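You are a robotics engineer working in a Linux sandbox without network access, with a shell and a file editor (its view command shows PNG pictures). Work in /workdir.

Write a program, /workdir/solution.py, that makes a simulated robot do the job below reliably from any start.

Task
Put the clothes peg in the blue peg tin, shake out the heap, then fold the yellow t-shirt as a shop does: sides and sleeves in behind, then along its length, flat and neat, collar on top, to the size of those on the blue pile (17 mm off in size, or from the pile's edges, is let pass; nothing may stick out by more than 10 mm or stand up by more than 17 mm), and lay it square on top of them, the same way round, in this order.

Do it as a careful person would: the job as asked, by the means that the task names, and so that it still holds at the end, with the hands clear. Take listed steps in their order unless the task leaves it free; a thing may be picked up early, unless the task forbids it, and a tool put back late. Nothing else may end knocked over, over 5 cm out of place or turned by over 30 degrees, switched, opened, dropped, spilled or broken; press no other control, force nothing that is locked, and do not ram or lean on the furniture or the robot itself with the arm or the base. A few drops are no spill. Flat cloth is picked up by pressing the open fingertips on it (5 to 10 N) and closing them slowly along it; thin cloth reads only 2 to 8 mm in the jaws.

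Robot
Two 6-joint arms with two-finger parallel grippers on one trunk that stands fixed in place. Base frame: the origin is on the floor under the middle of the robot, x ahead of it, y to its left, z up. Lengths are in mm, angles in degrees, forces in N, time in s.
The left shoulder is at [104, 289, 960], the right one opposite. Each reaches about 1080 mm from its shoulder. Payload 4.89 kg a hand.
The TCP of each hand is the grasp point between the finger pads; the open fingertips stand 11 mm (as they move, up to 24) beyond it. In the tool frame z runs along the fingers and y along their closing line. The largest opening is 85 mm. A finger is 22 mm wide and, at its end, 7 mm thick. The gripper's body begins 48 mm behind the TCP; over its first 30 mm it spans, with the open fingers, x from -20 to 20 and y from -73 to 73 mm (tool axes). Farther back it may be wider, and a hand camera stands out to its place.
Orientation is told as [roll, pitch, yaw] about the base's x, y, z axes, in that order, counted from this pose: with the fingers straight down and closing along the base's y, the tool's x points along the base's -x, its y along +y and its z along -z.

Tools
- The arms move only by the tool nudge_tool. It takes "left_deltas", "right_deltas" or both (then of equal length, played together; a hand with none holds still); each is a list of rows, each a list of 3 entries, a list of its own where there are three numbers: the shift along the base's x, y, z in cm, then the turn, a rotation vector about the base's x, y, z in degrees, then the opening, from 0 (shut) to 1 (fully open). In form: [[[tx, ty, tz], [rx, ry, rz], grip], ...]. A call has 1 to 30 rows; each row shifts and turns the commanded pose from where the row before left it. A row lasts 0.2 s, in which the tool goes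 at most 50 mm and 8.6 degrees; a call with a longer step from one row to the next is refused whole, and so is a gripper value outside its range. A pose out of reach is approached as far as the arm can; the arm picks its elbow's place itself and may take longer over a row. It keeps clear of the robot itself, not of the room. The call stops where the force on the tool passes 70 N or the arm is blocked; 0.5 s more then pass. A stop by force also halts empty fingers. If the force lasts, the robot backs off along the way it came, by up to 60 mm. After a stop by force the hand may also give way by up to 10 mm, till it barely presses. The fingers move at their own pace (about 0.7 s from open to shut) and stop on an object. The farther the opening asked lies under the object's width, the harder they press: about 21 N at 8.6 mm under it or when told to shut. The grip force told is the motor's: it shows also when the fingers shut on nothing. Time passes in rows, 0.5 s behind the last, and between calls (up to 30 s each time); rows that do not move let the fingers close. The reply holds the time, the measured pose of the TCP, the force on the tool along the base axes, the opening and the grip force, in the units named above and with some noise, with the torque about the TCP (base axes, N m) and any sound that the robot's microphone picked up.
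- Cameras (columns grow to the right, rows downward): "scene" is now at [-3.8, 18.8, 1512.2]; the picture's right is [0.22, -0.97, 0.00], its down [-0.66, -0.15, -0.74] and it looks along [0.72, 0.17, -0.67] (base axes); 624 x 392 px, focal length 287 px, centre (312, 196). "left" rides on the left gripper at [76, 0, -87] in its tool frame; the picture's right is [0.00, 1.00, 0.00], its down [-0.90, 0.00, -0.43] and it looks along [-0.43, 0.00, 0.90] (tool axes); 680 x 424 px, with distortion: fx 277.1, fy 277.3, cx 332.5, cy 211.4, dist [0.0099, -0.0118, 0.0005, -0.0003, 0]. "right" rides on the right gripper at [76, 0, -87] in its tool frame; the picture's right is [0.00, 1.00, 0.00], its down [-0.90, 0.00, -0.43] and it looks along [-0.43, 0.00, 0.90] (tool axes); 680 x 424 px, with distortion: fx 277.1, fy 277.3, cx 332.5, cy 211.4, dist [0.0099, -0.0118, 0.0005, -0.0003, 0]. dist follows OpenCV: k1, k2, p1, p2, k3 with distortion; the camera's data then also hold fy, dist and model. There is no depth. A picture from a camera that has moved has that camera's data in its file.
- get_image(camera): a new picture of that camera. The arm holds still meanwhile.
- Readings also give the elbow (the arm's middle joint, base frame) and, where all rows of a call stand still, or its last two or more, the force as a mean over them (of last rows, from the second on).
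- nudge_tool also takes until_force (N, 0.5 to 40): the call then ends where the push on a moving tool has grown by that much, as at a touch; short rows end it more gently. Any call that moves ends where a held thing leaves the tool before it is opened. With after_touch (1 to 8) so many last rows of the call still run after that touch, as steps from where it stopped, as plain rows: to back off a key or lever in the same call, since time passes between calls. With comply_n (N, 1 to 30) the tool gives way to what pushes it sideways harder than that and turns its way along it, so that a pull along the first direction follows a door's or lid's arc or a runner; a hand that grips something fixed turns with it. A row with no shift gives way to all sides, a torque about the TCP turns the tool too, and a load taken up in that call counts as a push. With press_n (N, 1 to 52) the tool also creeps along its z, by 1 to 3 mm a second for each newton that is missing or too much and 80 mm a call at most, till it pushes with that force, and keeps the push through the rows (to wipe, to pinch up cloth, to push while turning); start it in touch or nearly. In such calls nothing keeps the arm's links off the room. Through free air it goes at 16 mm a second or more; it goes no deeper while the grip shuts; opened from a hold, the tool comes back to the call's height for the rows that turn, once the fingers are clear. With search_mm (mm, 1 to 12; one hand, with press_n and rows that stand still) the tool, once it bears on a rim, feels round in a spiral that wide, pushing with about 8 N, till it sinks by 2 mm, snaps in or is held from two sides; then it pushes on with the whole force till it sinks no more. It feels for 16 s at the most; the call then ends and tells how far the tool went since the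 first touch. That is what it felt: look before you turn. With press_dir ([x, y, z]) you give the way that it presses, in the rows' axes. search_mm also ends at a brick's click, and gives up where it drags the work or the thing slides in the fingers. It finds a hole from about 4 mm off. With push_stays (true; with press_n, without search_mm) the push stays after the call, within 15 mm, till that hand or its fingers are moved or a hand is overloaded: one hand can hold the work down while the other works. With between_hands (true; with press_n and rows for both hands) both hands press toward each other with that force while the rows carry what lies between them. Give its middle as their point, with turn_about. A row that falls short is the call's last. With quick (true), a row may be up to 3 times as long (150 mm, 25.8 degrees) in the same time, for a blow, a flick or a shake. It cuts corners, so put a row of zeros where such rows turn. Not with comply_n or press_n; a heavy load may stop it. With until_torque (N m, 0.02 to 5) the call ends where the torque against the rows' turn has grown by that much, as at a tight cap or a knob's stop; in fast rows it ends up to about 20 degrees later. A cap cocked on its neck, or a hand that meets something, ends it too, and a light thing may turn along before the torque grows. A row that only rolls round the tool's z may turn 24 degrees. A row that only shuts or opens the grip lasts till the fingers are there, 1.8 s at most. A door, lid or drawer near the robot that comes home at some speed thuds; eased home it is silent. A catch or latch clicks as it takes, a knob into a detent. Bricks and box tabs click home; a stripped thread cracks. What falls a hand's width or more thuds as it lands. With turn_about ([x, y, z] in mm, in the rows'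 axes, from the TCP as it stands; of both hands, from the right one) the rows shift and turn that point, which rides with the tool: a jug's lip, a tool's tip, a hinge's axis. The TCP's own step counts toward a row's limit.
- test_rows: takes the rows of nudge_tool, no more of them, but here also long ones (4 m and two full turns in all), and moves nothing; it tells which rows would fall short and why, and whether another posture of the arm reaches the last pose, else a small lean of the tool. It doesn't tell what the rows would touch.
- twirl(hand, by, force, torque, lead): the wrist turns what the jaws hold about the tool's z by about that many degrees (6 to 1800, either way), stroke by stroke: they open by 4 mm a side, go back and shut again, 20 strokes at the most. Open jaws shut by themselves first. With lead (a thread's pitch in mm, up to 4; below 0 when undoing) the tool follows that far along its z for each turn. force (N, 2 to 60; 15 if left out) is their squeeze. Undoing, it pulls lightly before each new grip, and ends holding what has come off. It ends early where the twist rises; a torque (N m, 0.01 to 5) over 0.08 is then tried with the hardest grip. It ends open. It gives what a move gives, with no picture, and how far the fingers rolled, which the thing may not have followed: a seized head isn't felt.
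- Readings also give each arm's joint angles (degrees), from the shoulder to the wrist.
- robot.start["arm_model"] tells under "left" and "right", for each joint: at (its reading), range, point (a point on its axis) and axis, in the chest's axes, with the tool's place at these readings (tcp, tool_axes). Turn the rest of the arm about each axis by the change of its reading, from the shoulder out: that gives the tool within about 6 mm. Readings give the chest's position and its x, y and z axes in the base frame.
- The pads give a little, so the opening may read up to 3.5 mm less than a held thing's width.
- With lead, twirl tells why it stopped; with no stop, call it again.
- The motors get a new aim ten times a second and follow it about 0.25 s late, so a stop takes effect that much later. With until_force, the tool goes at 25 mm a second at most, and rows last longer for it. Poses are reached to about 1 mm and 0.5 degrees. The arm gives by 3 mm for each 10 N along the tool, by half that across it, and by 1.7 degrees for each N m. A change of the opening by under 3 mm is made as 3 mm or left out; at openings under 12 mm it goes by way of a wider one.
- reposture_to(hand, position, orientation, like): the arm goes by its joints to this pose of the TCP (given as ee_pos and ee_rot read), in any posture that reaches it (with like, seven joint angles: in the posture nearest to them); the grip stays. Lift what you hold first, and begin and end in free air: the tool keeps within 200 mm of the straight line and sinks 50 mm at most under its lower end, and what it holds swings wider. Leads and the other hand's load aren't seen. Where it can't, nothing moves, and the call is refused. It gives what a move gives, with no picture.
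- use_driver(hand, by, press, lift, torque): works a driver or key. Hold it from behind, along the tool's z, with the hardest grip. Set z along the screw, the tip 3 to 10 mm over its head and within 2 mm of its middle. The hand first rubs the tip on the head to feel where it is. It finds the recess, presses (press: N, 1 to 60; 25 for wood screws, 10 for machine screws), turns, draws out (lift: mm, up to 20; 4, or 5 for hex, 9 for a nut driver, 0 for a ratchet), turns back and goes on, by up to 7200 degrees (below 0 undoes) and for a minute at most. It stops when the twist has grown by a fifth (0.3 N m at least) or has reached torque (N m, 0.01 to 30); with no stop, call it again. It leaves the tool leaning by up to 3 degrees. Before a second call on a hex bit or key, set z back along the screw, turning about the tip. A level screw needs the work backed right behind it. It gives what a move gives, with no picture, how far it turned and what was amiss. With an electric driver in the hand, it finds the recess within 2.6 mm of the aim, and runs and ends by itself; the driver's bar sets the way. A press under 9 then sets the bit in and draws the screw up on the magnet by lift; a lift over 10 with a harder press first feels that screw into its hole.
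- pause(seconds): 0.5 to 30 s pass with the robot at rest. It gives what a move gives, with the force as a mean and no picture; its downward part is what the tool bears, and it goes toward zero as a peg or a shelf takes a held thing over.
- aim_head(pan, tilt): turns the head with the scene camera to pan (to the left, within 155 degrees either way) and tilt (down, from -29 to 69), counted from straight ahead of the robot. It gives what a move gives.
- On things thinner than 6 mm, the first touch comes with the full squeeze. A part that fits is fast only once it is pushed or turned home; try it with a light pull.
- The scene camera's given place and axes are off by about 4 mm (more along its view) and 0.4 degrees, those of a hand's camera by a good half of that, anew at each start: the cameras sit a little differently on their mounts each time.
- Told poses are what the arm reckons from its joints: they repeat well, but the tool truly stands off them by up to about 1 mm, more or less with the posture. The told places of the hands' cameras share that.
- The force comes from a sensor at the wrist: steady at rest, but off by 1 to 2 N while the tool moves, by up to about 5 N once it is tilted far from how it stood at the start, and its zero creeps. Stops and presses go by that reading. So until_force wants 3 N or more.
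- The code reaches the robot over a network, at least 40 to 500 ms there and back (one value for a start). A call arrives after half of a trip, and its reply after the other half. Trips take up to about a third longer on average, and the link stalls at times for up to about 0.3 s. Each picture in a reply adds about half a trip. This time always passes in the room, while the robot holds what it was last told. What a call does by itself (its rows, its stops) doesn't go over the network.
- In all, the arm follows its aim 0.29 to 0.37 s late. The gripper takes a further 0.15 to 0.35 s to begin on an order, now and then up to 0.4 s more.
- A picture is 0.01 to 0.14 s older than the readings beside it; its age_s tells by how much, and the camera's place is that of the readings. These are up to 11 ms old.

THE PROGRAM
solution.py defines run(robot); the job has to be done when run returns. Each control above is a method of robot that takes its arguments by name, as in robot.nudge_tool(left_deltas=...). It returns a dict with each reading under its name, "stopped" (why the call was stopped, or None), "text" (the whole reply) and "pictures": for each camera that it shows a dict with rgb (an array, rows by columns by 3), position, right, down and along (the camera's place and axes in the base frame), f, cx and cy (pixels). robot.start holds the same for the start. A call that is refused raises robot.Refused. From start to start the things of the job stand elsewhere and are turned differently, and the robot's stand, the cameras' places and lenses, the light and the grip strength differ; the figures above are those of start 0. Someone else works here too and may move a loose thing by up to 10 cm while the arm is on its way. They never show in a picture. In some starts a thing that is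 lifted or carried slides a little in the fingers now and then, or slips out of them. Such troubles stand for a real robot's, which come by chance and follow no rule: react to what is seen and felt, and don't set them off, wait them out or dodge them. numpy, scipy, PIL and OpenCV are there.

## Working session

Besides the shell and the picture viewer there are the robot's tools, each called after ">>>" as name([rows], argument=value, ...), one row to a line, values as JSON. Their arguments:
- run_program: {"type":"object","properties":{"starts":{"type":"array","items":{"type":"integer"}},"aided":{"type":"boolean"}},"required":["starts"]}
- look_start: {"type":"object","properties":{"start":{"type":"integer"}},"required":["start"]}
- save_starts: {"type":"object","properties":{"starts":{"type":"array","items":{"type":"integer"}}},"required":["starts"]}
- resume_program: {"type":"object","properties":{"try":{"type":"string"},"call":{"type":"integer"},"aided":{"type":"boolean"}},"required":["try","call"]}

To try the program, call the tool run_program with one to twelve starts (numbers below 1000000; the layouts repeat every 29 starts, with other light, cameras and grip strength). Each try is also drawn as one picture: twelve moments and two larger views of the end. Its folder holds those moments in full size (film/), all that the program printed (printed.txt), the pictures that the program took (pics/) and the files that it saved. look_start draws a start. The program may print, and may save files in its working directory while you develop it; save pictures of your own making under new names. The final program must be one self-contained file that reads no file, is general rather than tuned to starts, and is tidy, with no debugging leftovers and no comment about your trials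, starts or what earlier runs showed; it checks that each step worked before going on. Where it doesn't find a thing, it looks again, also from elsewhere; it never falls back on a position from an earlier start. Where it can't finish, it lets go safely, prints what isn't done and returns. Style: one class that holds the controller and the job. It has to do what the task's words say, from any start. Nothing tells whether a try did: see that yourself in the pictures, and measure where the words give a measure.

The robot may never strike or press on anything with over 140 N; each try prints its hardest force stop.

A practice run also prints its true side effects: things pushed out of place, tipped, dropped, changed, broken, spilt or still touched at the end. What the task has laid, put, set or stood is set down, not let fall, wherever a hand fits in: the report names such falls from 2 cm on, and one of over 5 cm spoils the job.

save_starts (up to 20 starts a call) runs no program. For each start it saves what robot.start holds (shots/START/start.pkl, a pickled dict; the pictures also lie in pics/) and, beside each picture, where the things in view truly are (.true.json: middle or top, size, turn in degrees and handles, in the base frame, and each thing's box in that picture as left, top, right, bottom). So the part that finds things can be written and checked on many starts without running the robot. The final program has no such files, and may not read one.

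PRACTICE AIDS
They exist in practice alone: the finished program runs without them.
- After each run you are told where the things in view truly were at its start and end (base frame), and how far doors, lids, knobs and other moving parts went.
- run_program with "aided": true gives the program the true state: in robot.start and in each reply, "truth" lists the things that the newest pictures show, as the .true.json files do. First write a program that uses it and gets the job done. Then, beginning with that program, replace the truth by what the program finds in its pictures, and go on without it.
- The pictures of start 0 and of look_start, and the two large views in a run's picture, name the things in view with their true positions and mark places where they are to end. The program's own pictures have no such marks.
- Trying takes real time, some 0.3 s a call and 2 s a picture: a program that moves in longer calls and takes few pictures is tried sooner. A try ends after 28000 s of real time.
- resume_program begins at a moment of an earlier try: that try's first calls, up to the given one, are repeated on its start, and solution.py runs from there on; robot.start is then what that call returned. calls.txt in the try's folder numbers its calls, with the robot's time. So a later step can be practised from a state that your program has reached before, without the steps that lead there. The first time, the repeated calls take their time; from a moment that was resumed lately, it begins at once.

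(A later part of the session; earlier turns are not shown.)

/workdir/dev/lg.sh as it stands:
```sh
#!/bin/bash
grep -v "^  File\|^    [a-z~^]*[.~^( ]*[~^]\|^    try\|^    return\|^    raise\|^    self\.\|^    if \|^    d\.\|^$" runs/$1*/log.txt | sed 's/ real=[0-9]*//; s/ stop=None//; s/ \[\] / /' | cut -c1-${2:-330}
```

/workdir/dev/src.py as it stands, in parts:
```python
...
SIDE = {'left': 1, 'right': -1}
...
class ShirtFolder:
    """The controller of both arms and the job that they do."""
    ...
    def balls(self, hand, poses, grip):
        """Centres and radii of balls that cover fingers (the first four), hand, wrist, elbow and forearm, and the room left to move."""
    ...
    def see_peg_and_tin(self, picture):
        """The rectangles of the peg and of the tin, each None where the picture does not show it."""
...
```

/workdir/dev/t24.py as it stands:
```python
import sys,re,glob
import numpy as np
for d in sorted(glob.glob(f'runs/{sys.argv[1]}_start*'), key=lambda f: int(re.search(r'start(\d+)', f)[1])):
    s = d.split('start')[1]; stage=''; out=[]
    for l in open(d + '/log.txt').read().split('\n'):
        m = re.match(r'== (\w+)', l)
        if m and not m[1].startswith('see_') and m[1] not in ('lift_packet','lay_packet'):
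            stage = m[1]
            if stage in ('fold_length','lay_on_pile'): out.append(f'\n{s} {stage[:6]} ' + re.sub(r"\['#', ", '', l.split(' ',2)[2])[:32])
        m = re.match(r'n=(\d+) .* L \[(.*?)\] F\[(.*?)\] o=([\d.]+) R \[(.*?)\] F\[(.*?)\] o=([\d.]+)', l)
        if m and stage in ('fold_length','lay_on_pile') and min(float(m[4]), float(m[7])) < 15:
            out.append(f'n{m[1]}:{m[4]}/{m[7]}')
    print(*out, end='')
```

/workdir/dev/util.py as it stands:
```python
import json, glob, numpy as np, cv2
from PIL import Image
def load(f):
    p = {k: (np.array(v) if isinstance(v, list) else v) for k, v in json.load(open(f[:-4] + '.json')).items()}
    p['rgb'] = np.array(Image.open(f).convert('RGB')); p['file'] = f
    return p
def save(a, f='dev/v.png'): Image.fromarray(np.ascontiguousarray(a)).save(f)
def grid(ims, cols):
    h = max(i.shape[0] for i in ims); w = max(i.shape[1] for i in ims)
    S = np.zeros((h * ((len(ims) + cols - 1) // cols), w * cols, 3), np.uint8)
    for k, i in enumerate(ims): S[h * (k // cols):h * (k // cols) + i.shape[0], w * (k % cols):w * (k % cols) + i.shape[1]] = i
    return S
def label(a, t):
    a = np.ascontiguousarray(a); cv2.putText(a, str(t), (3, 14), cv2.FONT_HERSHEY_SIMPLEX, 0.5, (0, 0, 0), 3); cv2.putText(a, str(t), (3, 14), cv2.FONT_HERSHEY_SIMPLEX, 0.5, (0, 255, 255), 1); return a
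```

View /workdir/runs/032_start23/film.png

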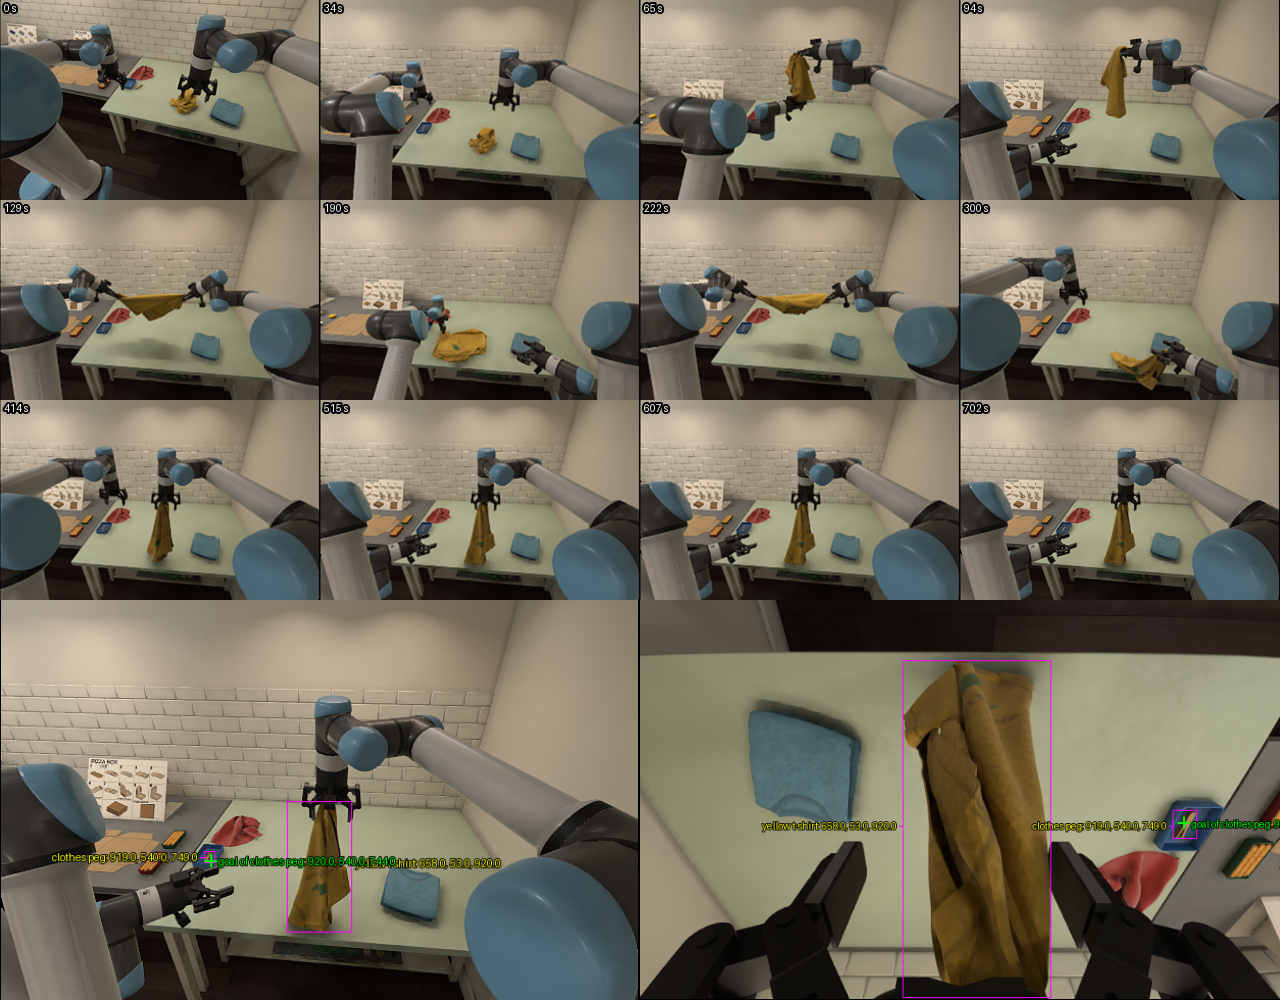

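```bash
cd /workdir && sed -n 109,128p runs/032_start23/log.txt | sed 's/ real=[0-9]*//; s/ stop=None//' | cut -c1-210; python dev/sn.py 032 shake_out 'left|right|scene' 0.6 5 0 680 0 424 23; python - <<'EOF'
from PIL import Image
im=Image.open('/workdir/dev/v.png'); print(im.size)
im.crop((0,254*4,im.size[0],254*9)).save('/workdir/dev/v.png')
EOF
```

```text
== shake_out ['#'] {} t=237
    loose_end -> [[666.4, 351.4], 99.28]
n=99 t=242.8 rows=[12] [] L [691.9, 310.0, 1130.7] F[-0.3, 0.7, -0.7] o=85.2 R [558.9, -150.9, 978.7] F[-0.2, 1.2, -2.4] o=84.8 
    choose_pinch -> {'left': [666.4, 351.4, 742.0, 9.3, 0.0, 0.0]}
n=100 t=245.9 rows=[10] [] L [666.5, 351.8, 766.6] F[-0.4, 0.6, 5.0] o=33.6 R [558.9, -150.6, 978.7] F[0.1, 1.1, -2.5] o=84.8 
n=101 t=252.3 rows=[3] ['press_n', 'press_dir'] L [667.3, 351.4, 767.7] F[0.0, 0.0, 6.3] o=4.0 R [558.9, -150.6, 978.7] F[0.3, 0.8, -2.9] o=84.8 
n=102 t=257.1 rows=[16] [] L [762.4, 96.6, 1393.0] F[-1.3, 1.7, -2.3] o=2.0 R [559.2, -150.8, 978.6] F[0.3, 1.7, -2.7] o=84.8 
n=103 t=259.6 rows=[7] ['quick'] L [762.4, 96.6, 1393.2] F[-1.6, 1.6, -1.1] o=2.0 R [559.2, -150.8, 978.6] F[0.8, 0.8, -2.3] o=84.8 
    lowest_point -> [896.5, 123.9, 900.0]
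n=106 t=264.4 rows=[7] [] L [762.1, 97.0, 1392.5] F[-1.1, 2.1, -1.1] o=2.0 R [818.5, 46.2, 927.4] F[-0.2, 0.9, -1.7] o=84.8 
    lowest_point -> [885.8, 122.8, 900.0]
n=109 t=269.2 rows=[5] [] stop=stopped in row 5 (right hand): the held thing left the tool; the commanded pose is now the measured one L [762.0, 96.4, 1392.2] F[-1.3, 2.3, -1.7] o=2.0 R [886.5, 123.5, 915.9] F[
   ERROR shake_out a move was cut short: stopped in row 5 (right hand): the held thing left the tool; the commanded pose is now the measured one
== let_go [] {} t=269
n=110 t=272.4 rows=[1] [] L [762.0, 96.4, 1392.2] F[-1.4, 2.4, -1.5] o=2.0 R [886.4, 124.2, 916.3] F[-0.4, 0.3, -1.8] o=85.2 
n=111 t=275.8 rows=[12] [] L [762.2, 96.3, 1392.1] F[-1.0, 0.9, -1.2] o=2.0 R [616.9, -199.4, 1093.7] F[0.6, -0.3, -0.6] o=85.2 
n=112 t=281.7 rows=[24] [] L [692.3, 131.6, 791.3] F[-0.3, -0.7, 1.4] o=2.0 R [617.0, -199.1, 1093.5] F[0.4, 0.4, -2.4] o=85.2 
n=113 t=283.5 rows=[1, 1] [] L [692.4, 131.7, 791.4] F[0.6, 0.7, -0.3] o=42.0 R [617.1, -199.4, 1094.1] F[0.3, -0.9, -0.4] o=85.2 
n=114 t=286.4 rows=[9, 9] [] L [690.5, 309.5, 1132.3] F[0.7, -0.1, -1.2] o=85.2 R [656.8, 31.9, 1133.3] F[0.9, -1.0, -0.7] o=85.2 
    find_hem -> [[[1178.2, 99.0], [976.6, 129.5]], 6.71]
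(2040, 1524)
```

View /workdir/dev/v.png

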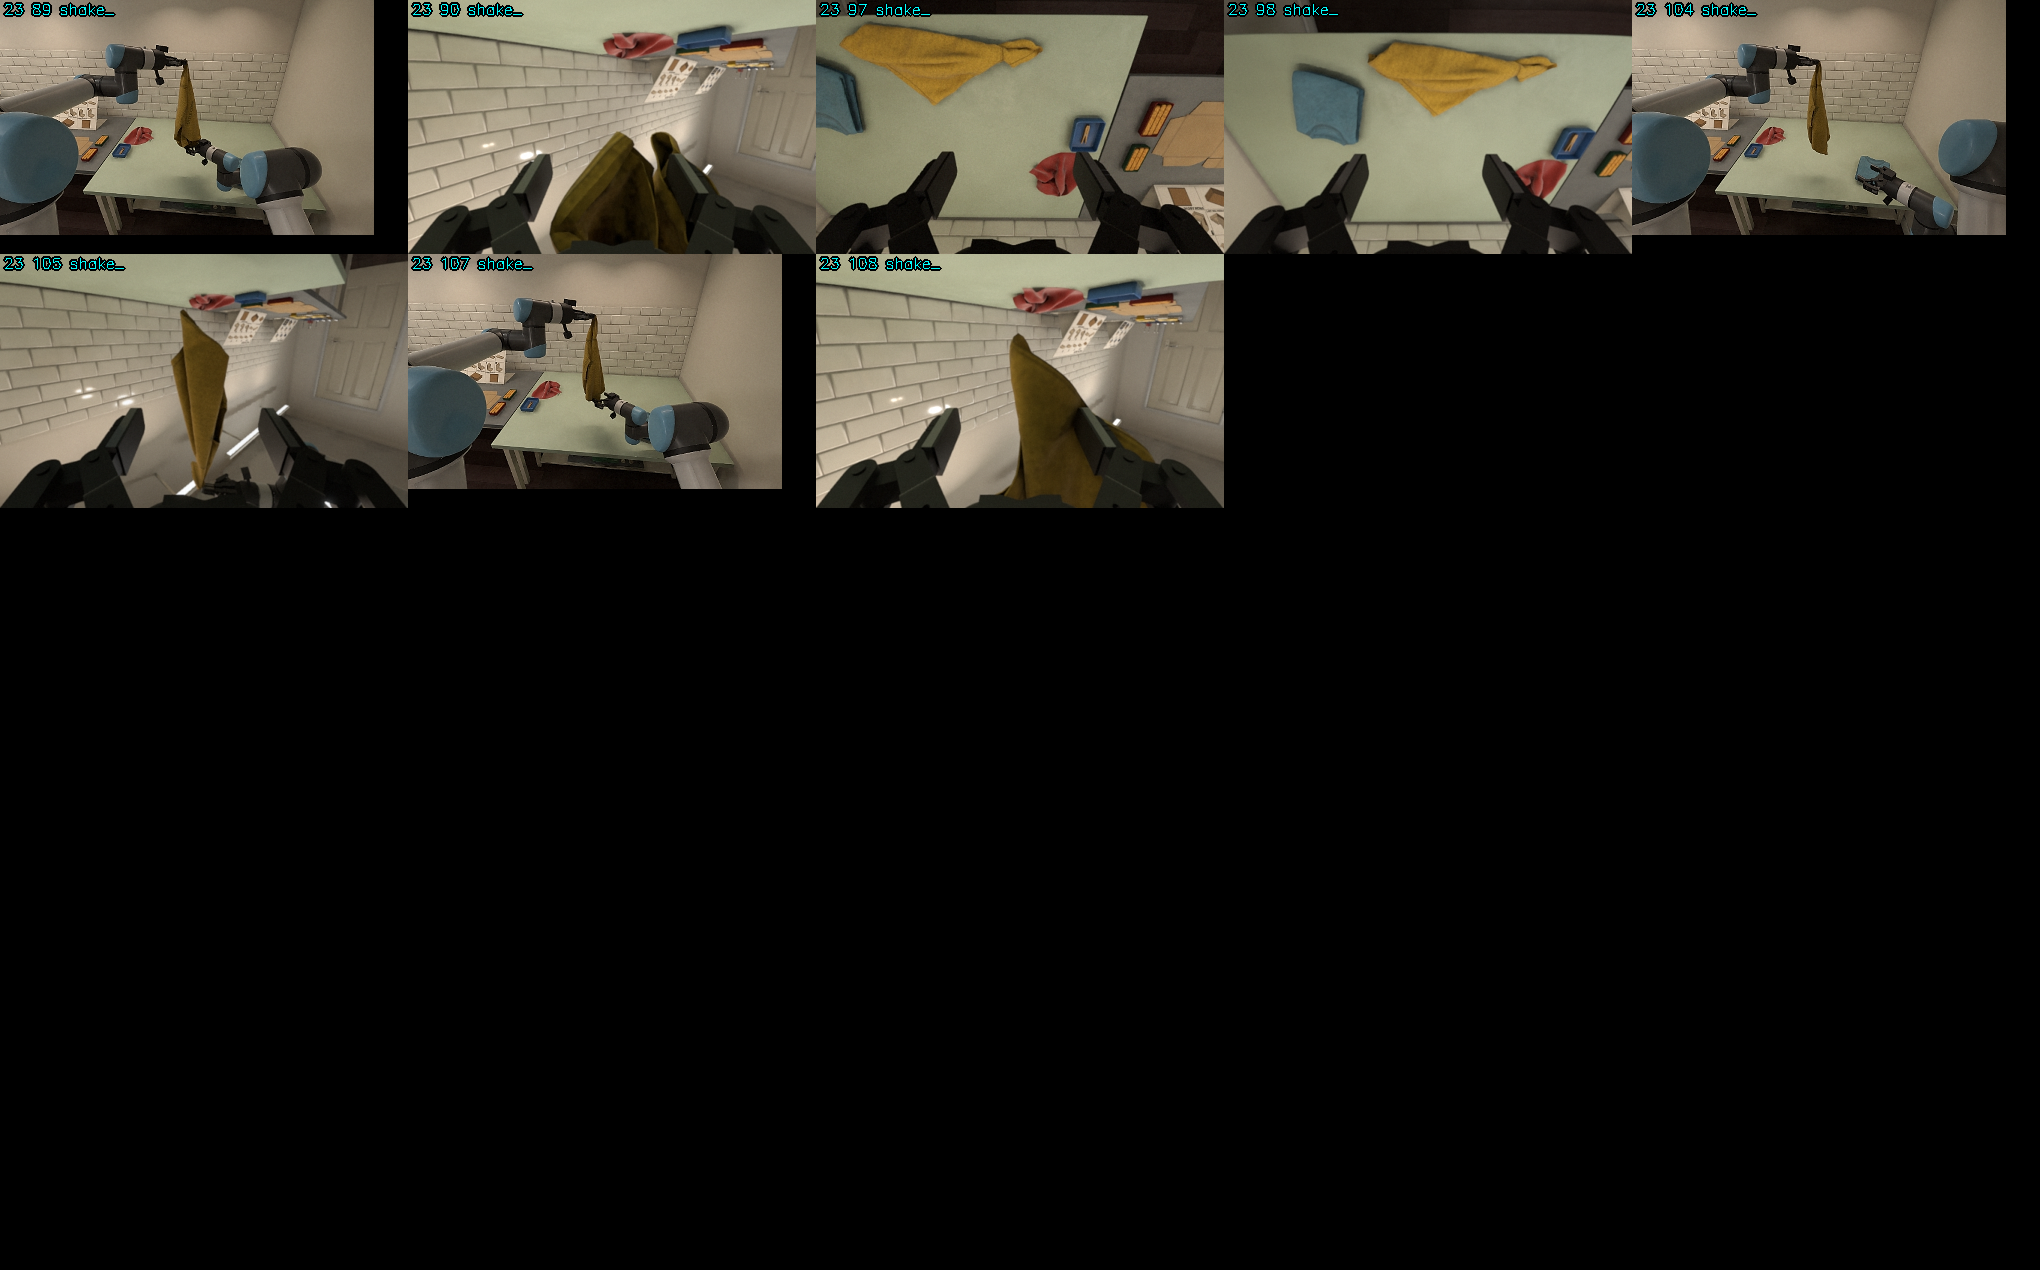

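```bash
cd /workdir && python - <<'EOF'
import sys,re; sys.path.insert(0,'/workdir')
exec(open('dev/util.py').read()); exec(open('dev/src.py').read())
class D(ShirtFolder):
    def __init__(s): s.table=740.
d=D()
for s in (19,):
    dd=f'runs/032_start{s}'
    gets = [l.split() for l in open(dd + '/calls.txt') if 'get_image' in l]
    pics = [f for f in sorted(glob.glob(dd + '/pics/*.png')) if '/000_' not in f]
    for g,f in zip(gets,pics):
        if 'left' in f:
            p=load(f)
            if p['position'][2]>1050 and p['along'][2]<-0.8:
                try: peg,tin=d.see_peg_and_tin(p)
                except Exception as e: continue
                print(g[0],g[1],np.round(p['position']),None if tin is None else (np.round(tin[0]),round(tin[3])))
EOF
grep -n "^==\|ERROR" runs/032_start19/log.txt | grep -v see_ | cut -c1-110 | head -40
```

```text
2 3.4 [ 773.  470. 1103.] (array([920., 539.]), 180)
8 13.1 [ 771.  470. 1100.] (array([929., 545.]), 171)
19 34.0 [ 772.  471. 1101.] (array([929., 545.]), 171)
26 46.0 [ 742.  252. 1142.] (array([927., 540.]), 171)
45 95.4 [ 608.  310. 1210.] (array([914., 545.]), 171)
57 130.9 [ 607.  310. 1210.] (array([914., 545.]), 171)
76 177.4 [ 607.  311. 1211.] (array([913., 545.]), 171)
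89 216.4 [ 607.  310. 1209.] (array([911., 545.]), 171)
103 256.3 [ 691.  220. 1171.] (array([926., 541.]), 171)
110 275.1 [ 692.  221. 1169.] (array([926., 540.]), 171)
123 310.0 [ 632.  191. 1089.] (array([924., 538.]), 171)
138 341.7 [ 607.  310. 1209.] (array([913., 545.]), 171)
158 397.3 [ 606.  311. 1208.] (array([914., 544.]), 171)
176 445.2 [ 606.  311. 1208.] (array([913., 545.]), 171)
195 488.0 [ 607.  311. 1208.] (array([914., 545.]), 171)
209 521.6 [ 607.  310. 1210.] (array([914., 545.]), 171)
223 560.1 [ 692.  220. 1172.] (array([926., 539.]), 171)
230 579.5 [ 692.  220. 1169.] (array([926., 540.]), 171)
243 612.3 [ 633.  191. 1089.] (array([924., 538.]), 172)
2:== stow_peg [] {} t=0
6:== take_peg [[[865.5, 463.6], 15.14, 68.67, 172.41]] {} t=3
13:== take_peg [[[865.5, 463.2], 15.14, 68.72, 172.87]] {} t=12
19:== set_peg_down [[[929.0, 545.0], 94.05, 126.27, 170.54]] {} t=21
26:== find_pile [] {} t=33
34:== shake_out ['#'] {} t=45
56:== lay_by_shoulders ['#', [873.1, 255.1, 37.3], np.False_] {} t=95
72:== shake_out ['#'] {} t=130
94:== lay_by_shoulders ['#', [835.9, 285.4, 45.8], np.True_] {} t=177
110:== fold_first_side [[793.0, -37.7, -89.8], [[927.9, 384.2], [634.9, 384.0]]] {} t=216
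131:== fold_second_side ['#', [545.3, 21.7, 179.4]] {} t=256
142:== fold_length ['#', [550.5, 19.8, 180.4]] {} t=274
149:== find_pile [] {} t=302
158:== lay_on_pile ['#', [928.1, -4.4, -5.1], 219.44] {} t=309
164:== tidy_up [] {} t=330
171:   ERROR tidy_up the folded shirt is off in size
172:== let_go [] {} t=336
179:== shake_out ['#'] {} t=344
200:== shake_out ['#'] {} t=396
221:== shake_out ['#'] {} t=445
243:== lay_by_hem ['#', [[860.7, 253.9], [615.3, 364.8]], np.True_] {} t=487
260:== fold_first_side [[802.1, -36.0, -90.1], [[939.1, 390.4], [651.0, 389.8]]] {} t=521
281:== fold_second_side ['#', [561.3, 22.6, 180.2]] {} t=559
292:== fold_length ['#', [561.3, 23.8, 180.6]] {} t=579
299:== find_pile [] {} t=605
308:== lay_on_pile ['#', [945.5, 28.6, -1.2], 231.99] {} t=612
315:== tidy_up [] {} t=633
326:== pat_down ['#', '#'] {} t=642
337:== draw_square ['#', [877.5, -196.6, 31.4], 233.99, [890.8, -205.1, 26.6]] {} t=663
349:== draw_square ['#', [879.8, -196.9, 30.1], 230.99, [889.4, -205.8, 26.6]] {} t=674
366:== let_go [] {} t=691
```

```bash
cd /workdir && sed -n 2,25p runs/032_start19/log.txt | sed 's/ real=[0-9]*//; s/ stop=None//; s/ R \[.*//' | cut -c1-260; python dev/sn.py 032 'peg' 'left' 0.9 3 0 680 0 424 19
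```

```text
== stow_peg [] {} t=0
n=1 t=3.1 rows=[7] [] L [857.2, 470.6, 1024.8] F[-0.1, 0.1, -0.1] o=85.1
    TRUTH 2 {'camera': 'left'} {'corners': [[708.0, 80.0, 742.0], [878.0, -63.0, 744.0], [908.0, -15.0, 744.0], [759.0, 154.0, 748.0]], 'top_z': 851.0, 'own_corners': [[886.0, 41.0, 741.0], [814.0, 32.0, 741.0], [758.0, 134.0, 741.0], [862.0, -41.0, 741.0]], '
    see_peg_and_tin -> [[[865.5, 463.6], 15.14, 68.67, 172.41], [[920.0, 539.0], 91.0, 125.0, 180.0]]
== take_peg [[[865.5, 463.6], 15.14, 68.67, 172.41]] {} t=3
n=3 t=6.1 rows=[4] [] L [865.4, 463.2, 835.0] F[0.3, -0.3, -0.2] o=85.1
    see_peg_and_tin -> [[[867.5, 464.2], 16.36, 72.92, 172.65], [[919.0, 540.0], 93.0, 131.0, 180.0]]
n=5 t=8.4 rows=[2] [] L [868.8, 464.1, 783.9] F[1.5, -0.6, 4.0] o=43.5
n=6 t=10.1 rows=[8] ['until_force'] stop=stopped in row 4 (left hand): the force on the tool changed by as much as was asked; the commanded pose now lies on the row's line, as far along as the tool got L [868.1, 464.5, 774.8] F[-0.2, -0.6, 1.8] o=43.5
n=7 t=12.8 rows=[6] [] L [856.4, 469.7, 1022.6] F[0.1, -0.1, -0.4] o=85.1
    see_peg_and_tin -> [[[865.5, 463.2], 15.14, 68.72, 172.87], [[929.0, 545.0], 94.05, 126.27, 170.54]]
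== take_peg [[[865.5, 463.2], 15.14, 68.72, 172.87]] {} t=12
n=9 t=15.1 rows=[4] [] L [865.1, 463.2, 833.2] F[0.2, 0.2, -0.5] o=85.1
    see_peg_and_tin -> [[[867.5, 464.1], 16.1, 72.92, 172.65], [[928.2, 546.7], 98.53, 131.9, 171.03]]
n=11 t=17.5 rows=[2] [] L [866.6, 463.8, 779.8] F[0.2, -0.3, -0.3] o=42.4
n=12 t=19.7 rows=[8] ['until_force'] stop=stopped in row 7 (left hand): the force on the tool changed by as much as was asked; the commanded pose now lies on the row's line, as far along as the tool got L [866.6, 463.8, 762.0] F[-0.4, -0.4, 0.5] o=41.9
n=13 t=21.6 rows=[2] [] L [866.4, 463.8, 766.1] F[-0.4, -0.2, -0.1] o=14.4
== set_peg_down [[[929.0, 545.0], 94.05, 126.27, 170.54]] {} t=21
n=14 t=24.4 rows=[5] [] L [929.1, 544.7, 874.2] F[-0.3, 0.1, -0.2] o=14.4
n=15 t=25.8 rows=[2] [] L [928.9, 544.6, 808.1] F[0.0, 0.1, 0.0] o=14.4
n=16 t=28.8 rows=[12] ['until_force'] stop=stopped in row 11 (left hand): the force on the tool changed by as much as was asked; the commanded pose now lies on the row's line, as far along as the tool got L [929.3, 544.2, 774.5] F[0.2, -0.1, -0.1] o=14.4
n=17 t=30.6 rows=[2] [] L [929.4, 544.4, 776.5] F[0.3, 0.0, -0.2] o=32.0
n=18 t=33.7 rows=[7] [] L [856.8, 470.9, 1023.0] F[0.1, 0.0, 0.0] o=85.1
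    see_peg_and_tin -> [[[932.5, 542.9], 15.55, 67.45, 165.96], [[929.0, 545.2], 93.75, 126.75, 171.25]]
```

View /workdir/dev/v.png

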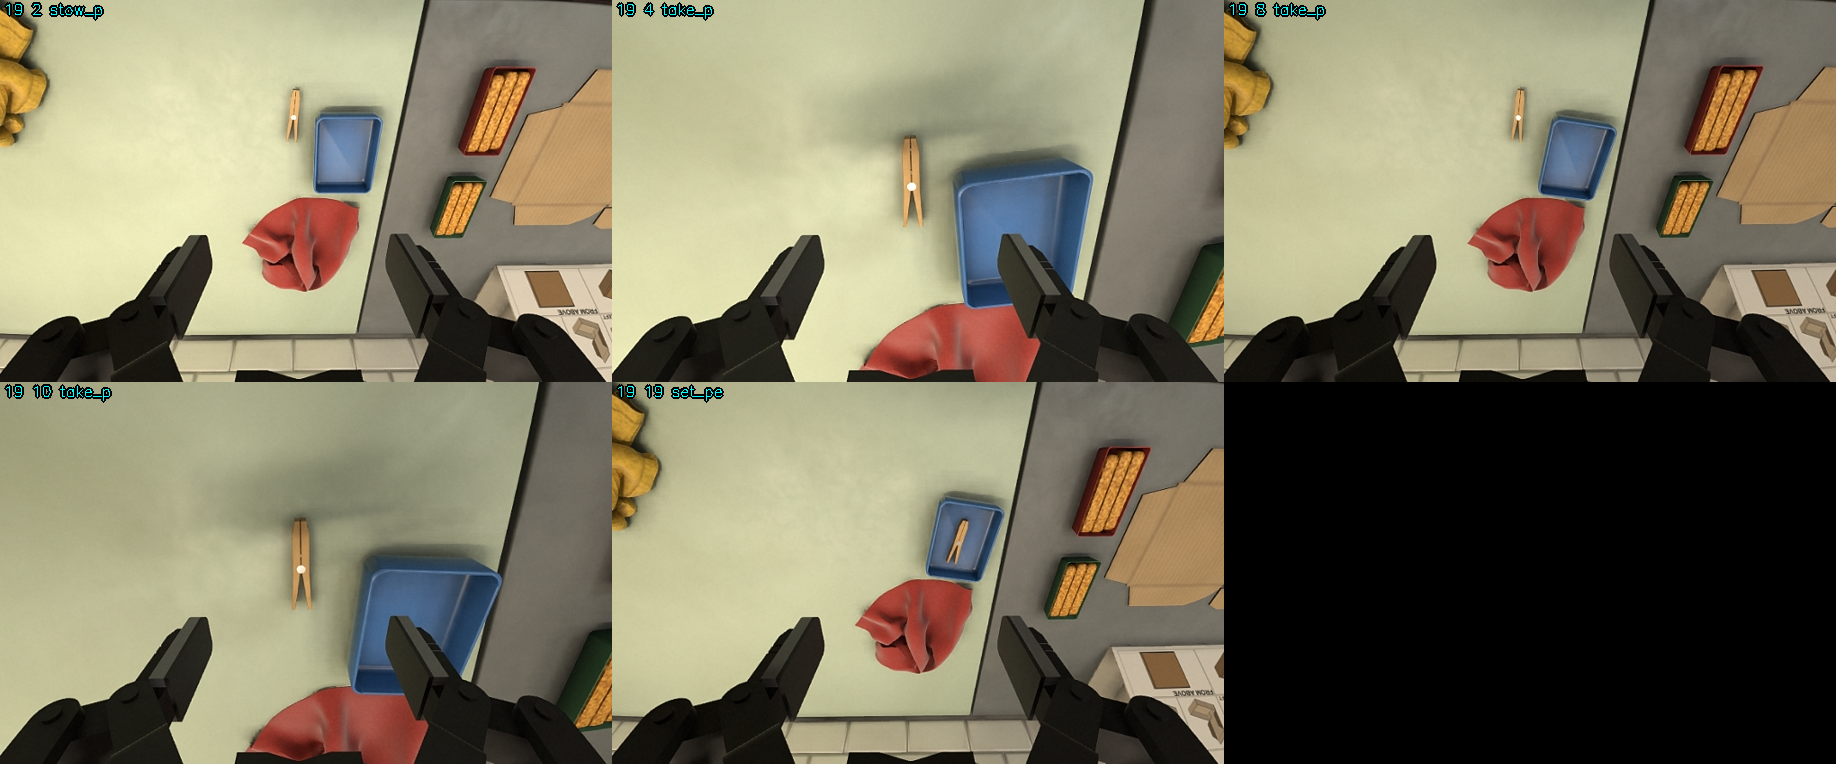

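```bash
cd /workdir && python - <<'EOF'
import json,glob,numpy as np
out=[]
for s in range(29):
    things={}
    for f in glob.glob(f'shots/{s}/**/*.true.json', recursive=True):
        j=json.load(open(f))
        for t in (j if isinstance(j,list) else j.get('things',[])): things[t['name']]=t
    if s==0: print(things.keys(), things.get('clothes peg'))
    p=things.get('clothes peg')
    if p: out.append((s,[round(x) for x in p.get('centre',p.get('middle'))[:2]], round(p.get('yaw',p.get('turn',0)))))
print(out)
EOF
```

```text
dict_keys(['clothes peg', 'peg tin', 'yellow t-shirt']) {'name': 'clothes peg', 'centre': [817.0, 438.0, 745.0], 'size': [16.0, 72.0, 11.0], 'yaw': -122.0, 'tilt': 0, 'foot_top_z': [740.0, 751.0], 'box': [332, 301, 356, 330]}
[(0, [817, 438], -122), (1, [792, 417], -99), (2, [784, 458], -87), (3, [861, 412], -111), (4, [878, 439], -75), (5, [929, 383], -76), (6, [865, 429], -88), (7, [836, 448], -110), (8, [900, 415], -106), (9, [881, 438], -82), (10, [814, 461], -101), (11, [787, 456], -67), (12, [834, 451], -114), (13, [931, 381], -122), (14, [842, 461], -93), (15, [824, 456], -116), (16, [845, 412], -65), (17, [933, 376], -52), (18, [842, 436], -119), (19, [865, 465], -96), (20, [799, 441], -108), (21, [823, 451], -100), (22, [952, 383], -60), (23, [912, 443], -115), (24, [841, 417], -86), (25, [820, 407], -90), (26, [807, 428], -83), (27, [856, 440], -51), (28, [873, 458], -85)]
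```

```bash
cd /workdir && cat dev/mock.py | head -80; cat dev/build.py; cat dev/variant.py; grep -n "fold_length" runs/028_start2/log.txt runs/030_start2/log.txt | cut -c1-120; python dev/t24.py 030; python dev/t24.py 028; python dev/t24.py 026
```

```text
import sys, os, pickle, time
sys.path.insert(0, '/workdir'); os.makedirs('/tmp/m', exist_ok=True)
import numpy as np, cv2
import solution as S
from solution import *
os.chdir('/tmp/m')
def clip(poly, n, c):
    out = []
    for a, b in zip(poly, np.roll(poly, -1, 0)):
        da, db = a @ n - c, b @ n - c
        if da <= 0: out.append(a)
        if da * db < 0: out.append(a + (b - a) * da / (da - db))
    return np.array(out)
def fold(polys, n, c):
    n = np.array(n, float); out = []
    for p in polys:
        a, b = clip(p, n, c), clip(p, -n, -c)
        if len(a): out.append(a)
        if len(b): out.append(b - 2 * (b @ n - c)[:, None] * n)
    return out
def rect(c, w, l, a): return to_table(np.array([*c, a]), np.array([(-w, -l), (w, -l), (w, l), (-w, l)]) / 2)
class Fake:
    class Refused(Exception): pass
    def __init__(s, start, pile):
        s.start = pickle.load(open(f'/workdir/shots/{start}/start.pkl', 'rb')); s.r = dict(s.start); s.t = 0
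        s.R = {h: Rotation.from_euler('xyz', s.r[h + '_ee_rot'], degrees=True).as_matrix() @ DOWN for h in HANDS}
        s.P = {h: np.array(s.r[h + '_ee_pos']) for h in HANDS}; s.g = {h: 1 for h in HANDS}
        s.peg = (np.array([850., 420]), -30); s.pile = pile; s.inpeg = False
        s.frame = np.array([810., 40, 0]); s.polys = [np.array([(-70, -70), (70, -80), (90, -20), (150, -20), (150, 30), (70, 70), (-70, 70.)])]; s.front = False; s.hangprint = True; s.z = 744
        s.F = ShirtFolder(s)
    def aim_head(s, **k): return s.r
    def nudge_tool(s, **k):
        s.r = dict(s.r); s.r['stopped'] = None; s.r['text'] = ''
        for h in HANDS:
            rows = k.get(h + '_deltas', [])
            assert len(rows) <= 30
            for d, rv, g in rows:
                m = 3 if k.get('quick') else 1
                assert np.linalg.norm(d) <= 5 * m and np.linalg.norm(rv) <= 8.6 * m and 0 <= g <= 1, (d, rv, g)
                s.P[h] = s.P[h] + 10 * np.array(d); s.R[h] = Rotation.from_rotvec(rv, degrees=True).as_matrix() @ s.R[h]
                tip = s.P[h] + 24 * s.R[h][:, 2]
                if g == 0 and s.g[h] > 0 and np.linalg.norm(tip[:2] - s.peg[0]) < 10 and tip[2] < 750 and s.peg[0][1] < 500: s.inpeg = True
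                if g > 0 and s.inpeg: s.inpeg = False; s.peg = (tip[:2], 0)
                s.g[h] = g
                if 'until_force' in k and tip[2] < 739: s.r['stopped'] = 'touch'; break
                assert tip[2] > 737 or tip[0] < 593 or s.g[h] == 1 and tip[0] < 612, tip
                s.r[h + '_ee_pos'] = s.P[h].tolist(); s.r[h + '_ee_rot'] = Rotation.from_matrix(s.R[h] @ DOWN).as_euler('xyz', degrees=True).tolist()
                s.F.reading = s.r; sp = s.F.balls(h, s.F.measured(h, 0), 0)[2][0]
                if sp < 8: print('SPARE', h, round(sp), np.round(tip), list(k))
            s.r[h + '_ee_pos'] = np.round(s.P[h], 1).tolist(); s.r[h + '_ee_rot'] = Rotation.from_matrix(s.R[h] @ DOWN).as_euler('xyz', degrees=True).tolist()
            s.r[h + '_opening'] = 85 * s.g[h] or (15 if s.inpeg else 4)
        s.t += 0.9 + 0.2 * max(len(v) for a, v in k.items() if 'deltas' in a); s.r['time_s'] = s.t
        return s.r
    def get_image(s, camera):
        p = dict(s.start['pictures'][camera]); s.t += .4
        if camera != 'scene':
            R = s.R[camera]; p.update(position=s.P[camera] + R @ [76, 0, -87], right=R @ [0, 1, 0], down=R @ unit([-.9, 0, -.43]), along=R @ unit([-.43, 0, .9]))
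        else: p.update(right=np.array([0, -1., 0]), down=np.array([-.47, 0, -.883]), along=np.array([.883, 0, -.47]))
        im = np.zeros_like(p['rgb']); im[:] = (40, 30, 30)
        def draw(P, z, c):
            P = np.c_[P, np.full(len(P), z)] if z else P
            cv2.fillPoly(im, [np.round(np.c_[project(p, P)] * 16).astype(np.int32)], c, shift=4)
        if camera != 'scene' and R[2, 2] < -0.9: draw(rim(np.array([(590, -700), (1250, -700), (1250, 700), (590, 700.)]), 20)[0], 740, (165, 168, 140))
        draw(rect((920, 540), 90, 120, 0), 766, (60, 92, 130)); draw(rect(s.peg[0], 16, 72, s.peg[1]), 748, (170, 120, 60))
        draw(to_table(s.pile, np.array([(-94, -105), (-50, -114), (0, -98), (50, -114), (94, -105), (94, 114), (-94, 114)])), 778, (75, 125, 150))
        up = [h for h in HANDS if s.g[h] == 0 and s.P[h][2] > 950]
        if len(up) == 1:
            for a in (0, 60, 120): draw(s.P[up[0]] + np.array([(0, 0, 0), (*(50 * heading(a)), -300), (0, 0, -425), (*(-50 * heading(a)), -300)]), 0, (220, 170, 60))
        elif len(up) == 2:
            m = (s.P['left'] + s.P['right']) / 2
            draw(m + np.array([(0, 160, 0), (0, -160, 0), (0, -160, -400), (0, 160, -400)]), 0, (220, 170, 60))
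            if s.hangprint: draw(m + np.array([(0, 40, -90), (0, -40, -90), (0, -40, -120), (0, 40, -120)]), 0, (60, 110, 50))
        else:
            for q in s.polys: draw(to_table(s.frame, q), s.z, (220, 170, 60))
            if s.front: draw(to_table(s.frame, rect((6, 137), 27, 89, 0)), s.z, (60, 110, 50))
        p['rgb'] = im
        return {'pictures': {camera: p}}
SEGS = []
def fake_relief(pictures, grid, heights):
    fake_relief.n += 1
import sys, pickle, glob, re
starts = {tuple(round(x) for x in pickle.load(open(f, 'rb'))['left_ee_pos']): int(f.split('/')[1]) for f in glob.glob('shots/*/start.pkl')}
src = open('dev/src.py').read(); t = open('dev/tail.py').read()
has = lambda ns: repr([n for n in ns.split() if f'def {n}(' in src])
t = t.replace('__STARTS__', repr(starts)).replace('__VARIANT__', open('dev/variant.py').read().strip().replace('\n', '\n    '))
t = t.replace('__STAGES__', has('stow_peg take_peg set_peg_down find_pile shake_out lay_by_shoulders lay_by_hem fold_first_side fold_second_side fold_length lay_on_pile let_go tidy_up draw_square pat_down see_strip see_packet see_one_side_folded'))
t = t.replace('__TRACED__', has('see_peg_and_tin choose_pinch loose_end lowest_point flat_frame print_faces_head'))
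t = t.replace('__POST__', '')
open('solution.py', 'w').write(src + t)
say('start', s)
runs/028_start2/log.txt:6:== fold_length ['#', [538.9, 32.6, 181.0]] {} t=211
runs/030_start2/log.txt:6:== fold_length ['#', [538.9, 32.6, 181.1]] {} t=211

2 fold_l [538.9, 32.6, 181.1]] {} t=211 n6:2.9/3.2 n7:2.9/3.2 
2 lay_on [911.6, 41.5, -1.3], 229.81] {}  n16:6.1/5.5 n19:6.1/5.1 n20:6.1/5.1 n23:26.0/5.1 n24:26.0/5.1
2 fold_l [538.9, 32.6, 181.0]] {} t=211 n9:2.9/3.2 n13:2.5/3.2 
2 lay_on [895.5, 40.4, -0.5], 217.93] {}  n22:5.5/5.5 n26:5.1/5.5 n27:5.1/5.5
0 fold_l [546.3, 36.9, 180.1]] {} t=334 n139:7.2/4.5 n141:5.7/3.9 
0 lay_on [883.7, 52.9, 3.2], 217.34] {} t n151:3.6/6.3 n152:3.3/6.0 n153:3.3/5.1 
0 fold_l [537.3, 32.2, 182.2]] {} t=622
1 fold_l [526.4, 31.2, 181.7]] {} t=193 n89:6.7/6.7 n91:3.9/4.8 
1 fold_l [533.4, 36.8, 181.3]] {} t=486 n210:5.6/4.8 n212:3.6/4.5
2 fold_l [539.9, 32.3, 181.1]] {} t=210 n104:4.0/4.8 n106:3.6/4.8 
2 fold_l [520.9, 27.6, 181.3]] {} t=411 n192:6.5/4.0 n194:5.5/3.6
3 fold_l [540.9, 36.5, 180.7]] {} t=291 n116:6.0/4.4 n118:5.2/4.0 
3 lay_on [882.4, 43.6, 0.6], 221.69] {} t n128:5.2/6.8 n129:4.4/4.8 n130:4.4/4.8
5 fold_l [530.1, 36.1, 181.8]] {} t=214 n89:5.7/6.0 n91:3.6/4.8 
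5 fold_l [532.8, 35.7, 181.6]] {} t=449 n183:4.8/6.0 n185:3.9/3.9
6 fold_l [528.0, 32.5, 181.7]] {} t=354 n163:7.1/4.0 n165:6.8/4.0 
6 fold_l [536.5, 30.6, 182.0]] {} t=533 n245:3.1/4.3 n247:2.8/4.0
7 fold_l [539.9, 31.2, 182.2]] {} t=251 n122:3.5/3.5 n124:3.2/3.5 
7 fold_l [531.2, 37.5, 180.9]] {} t=460 n219:6.7/3.8 n221:3.5/3.8
8 fold_l [517.0, 27.5, 181.3]] {} t=236 n115:5.2/5.6 n117:4.8/4.0 
8 fold_l [539.0, 32.4, 180.8]] {} t=534 n243:5.2/3.6 n245:4.8/3.6 
8 lay_on [870.7, 37.0, -1.3], 217.83] {}  n255:4.8/3.6 n256:4.4/3.6 n257:4.4/3.6 n258:4.4/3.6
11 fold_l [526.4, 33.3, 179.9]] {} t=283 n134:6.9/7.3 n136:6.3/6.3
12 fold_l [538.8, 32.1, 181.9]] {} t=606 n256:4.0/4.5 n258:3.5/4.0
15 fold_l [541.6, 29.2, 180.8]] {} t=333 n141:7.6/3.6 n143:6.4/3.2 
15 fold_l [538.6, 31.8, 181.5]] {} t=540 n222:4.8/4.4 n224:4.0/4.0
21 fold_l [534.5, 41.3, 179.7]] {} t=223 n104:4.8/3.6 n106:4.3/3.6 
21 fold_l [526.0, 37.4, 180.0]] {} t=482 n217:7.7/4.3 n219:6.7/4.3
```

```bash
cd /workdir && python - <<'EOF'
import pickle
exec(open('dev/src.py').read())
class R: start=pickle.load(open('shots/0/start.pkl','rb'))
d=ShirtFolder(R)
print(d.base)
for lean in (-10,-5,0,5,10):
    for hand,y in (('left',105),('right',-40)):
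        xs=np.arange(840,1000,5.)
        P=np.array([[x,y,766,-90*SIDE[hand],-lean,0] for x in xs])
        sp=d.balls(hand,P,0)[2]
        print(lean,hand,xs[sp>20].max() if (sp>20).any() else None,end='; ')
    print()
EOF
grep -A8 "== fold_length" runs/032_start17/log.txt | cut -c1-200
```

```text
{'left': array([ 59.9, 420.1, 959.8]), 'right': array([  59.9, -419.9,  959.8])}
-10 left 855.0; -10 right None; 
-5 left 880.0; -5 right 855.0; 
0 left 905.0; 0 right 875.0; 
5 left 930.0; 5 right 900.0; 
10 left 950.0; 10 right 925.0; 
== fold_length ['#', [557.3, 33.5, 179.4]] {} t=201
n=87 t=206.0 real=1728 rows=[18, 18] [] stop=None L [506.9, 113.8, 728.2] F[0.0, 4.2, -5.6] o=85.1 R [506.7, -34.3, 732.4] F[-2.0, 2.3, 0.0] o=85.1 
n=88 t=209.2 real=1743 rows=[12, 12] [] stop=None L [586.6, 109.6, 790.0] F[-0.9, 4.6, -6.0] o=85.1 R [585.3, -35.5, 791.5] F[-2.2, 2.0, -0.7] o=85.1 
n=90 t=211.4 real=1767 rows=[1, 1] [] stop=None L [586.6, 109.5, 789.9] F[-0.7, 4.8, -5.9] o=2.3 R [585.2, -35.5, 791.4] F[-2.7, 2.3, -0.7] o=2.3 
n=92 t=218.0 real=1854 rows=[27, 27] [] stop=None L [901.2, 106.1, 786.7] F[-0.4, -0.3, 0.5] o=2.3 R [898.1, -39.4, 788.5] F[-0.3, -0.4, 1.3] o=2.3 
n=93 t=221.3 real=1882 rows=[9, 9] [] stop=None L [961.5, 108.1, 834.0] F[-0.3, 0.6, -1.5] o=25.6 R [957.6, -41.2, 834.8] F[0.2, 0.2, 0.7] o=25.2 
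n=94 t=224.9 real=1885 rows=[14] [] stop=None L [716.5, 190.7, 1009.1] F[0.0, 0.3, -0.6] o=85.1 R [957.6, -41.3, 834.9] F[-0.5, 0.9, 0.2] o=25.2 
== find_pile [] {} t=224
n=95 t=228.6 real=1889 rows=[14] [] stop=None L [716.7, 190.3, 1009.4] F[-0.4, 0.3, -0.4] o=85.1 R [741.1, -245.6, 1072.5] F[-0.2, 0.3, 0.8] o=85.1 
```

```bash
cd /workdir && for d in runs/032_start{3,17,19,22,25} runs/029_start2 runs/030_start2 runs/031_start2; do echo $d; python - $d <<'EOF'
import sys,re
top=None; out=[]
on=False
for l in open(sys.argv[1]+'/log.txt'):
    m=re.search(r"'top_z': ([\d.]+)",l)
    if m and 'TRUTH' in l: top=float(m[1])
    m=re.search(r'RELIEF med (\S+) rise (\S+) sure (\S+)',l)
    if m: out.append(f"[med {m[1]} rise {m[2]} max {int(m[1])+int(m[2])} | true {top-782:.0f} sure {m[3]}]")
    if '== pat_down' in l: out.append('pat')
    if '== draw_sq' in l: out.append('draw')
print('   ',*out)
EOF
done; python dev/vw.py 032 1.6 6
```

```text
runs/032_start3
    [med 25 rise 21 max 46 | true 50 sure 0.57] pat draw [med 24 rise 16 max 40 | true 38 sure 0.61] pat [med 24 rise 12 max 36 | true 33 sure 0.62]
runs/032_start17
    [med 22 rise 18 max 40 | true 44 sure 0.56] pat draw [med 22 rise 14 max 36 | true 36 sure 0.59] pat [med 19 rise 12 max 31 | true 34 sure 0.61]
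runs/032_start19
    [med 25 rise 14 max 39 | true 39 sure 0.53] pat draw draw [med 22 rise 12 max 34 | true 35 sure 0.52]
runs/032_start22
    [med 19 rise 15 max 34 | true 37 sure 0.58] pat draw [med 16 rise 14 max 30 | true 34 sure 0.60] pat [med 16 rise 14 max 30 | true 33 sure 0.60] pat [med 16 rise 12 max 28 | true 33 sure 0.60]
runs/032_start25
    [med 19 rise 10 max 29 | true 33 sure 0.61] pat [med 16 rise 10 max 26 | true 28 sure 0.64] pat [med 14 rise 10 max 24 | true 26 sure 0.65] pat [med 16 rise 10 max 26 | true 26 sure 0.65]
runs/029_start2
   
runs/030_start2
    [med 14 rise 15 max 29 | true 36 sure 0.62] [med 10 rise 9 max 19 | true 28 sure 0.66] [med 12 rise 6 max 18 | true 26 sure 0.66]
runs/031_start2
   
```

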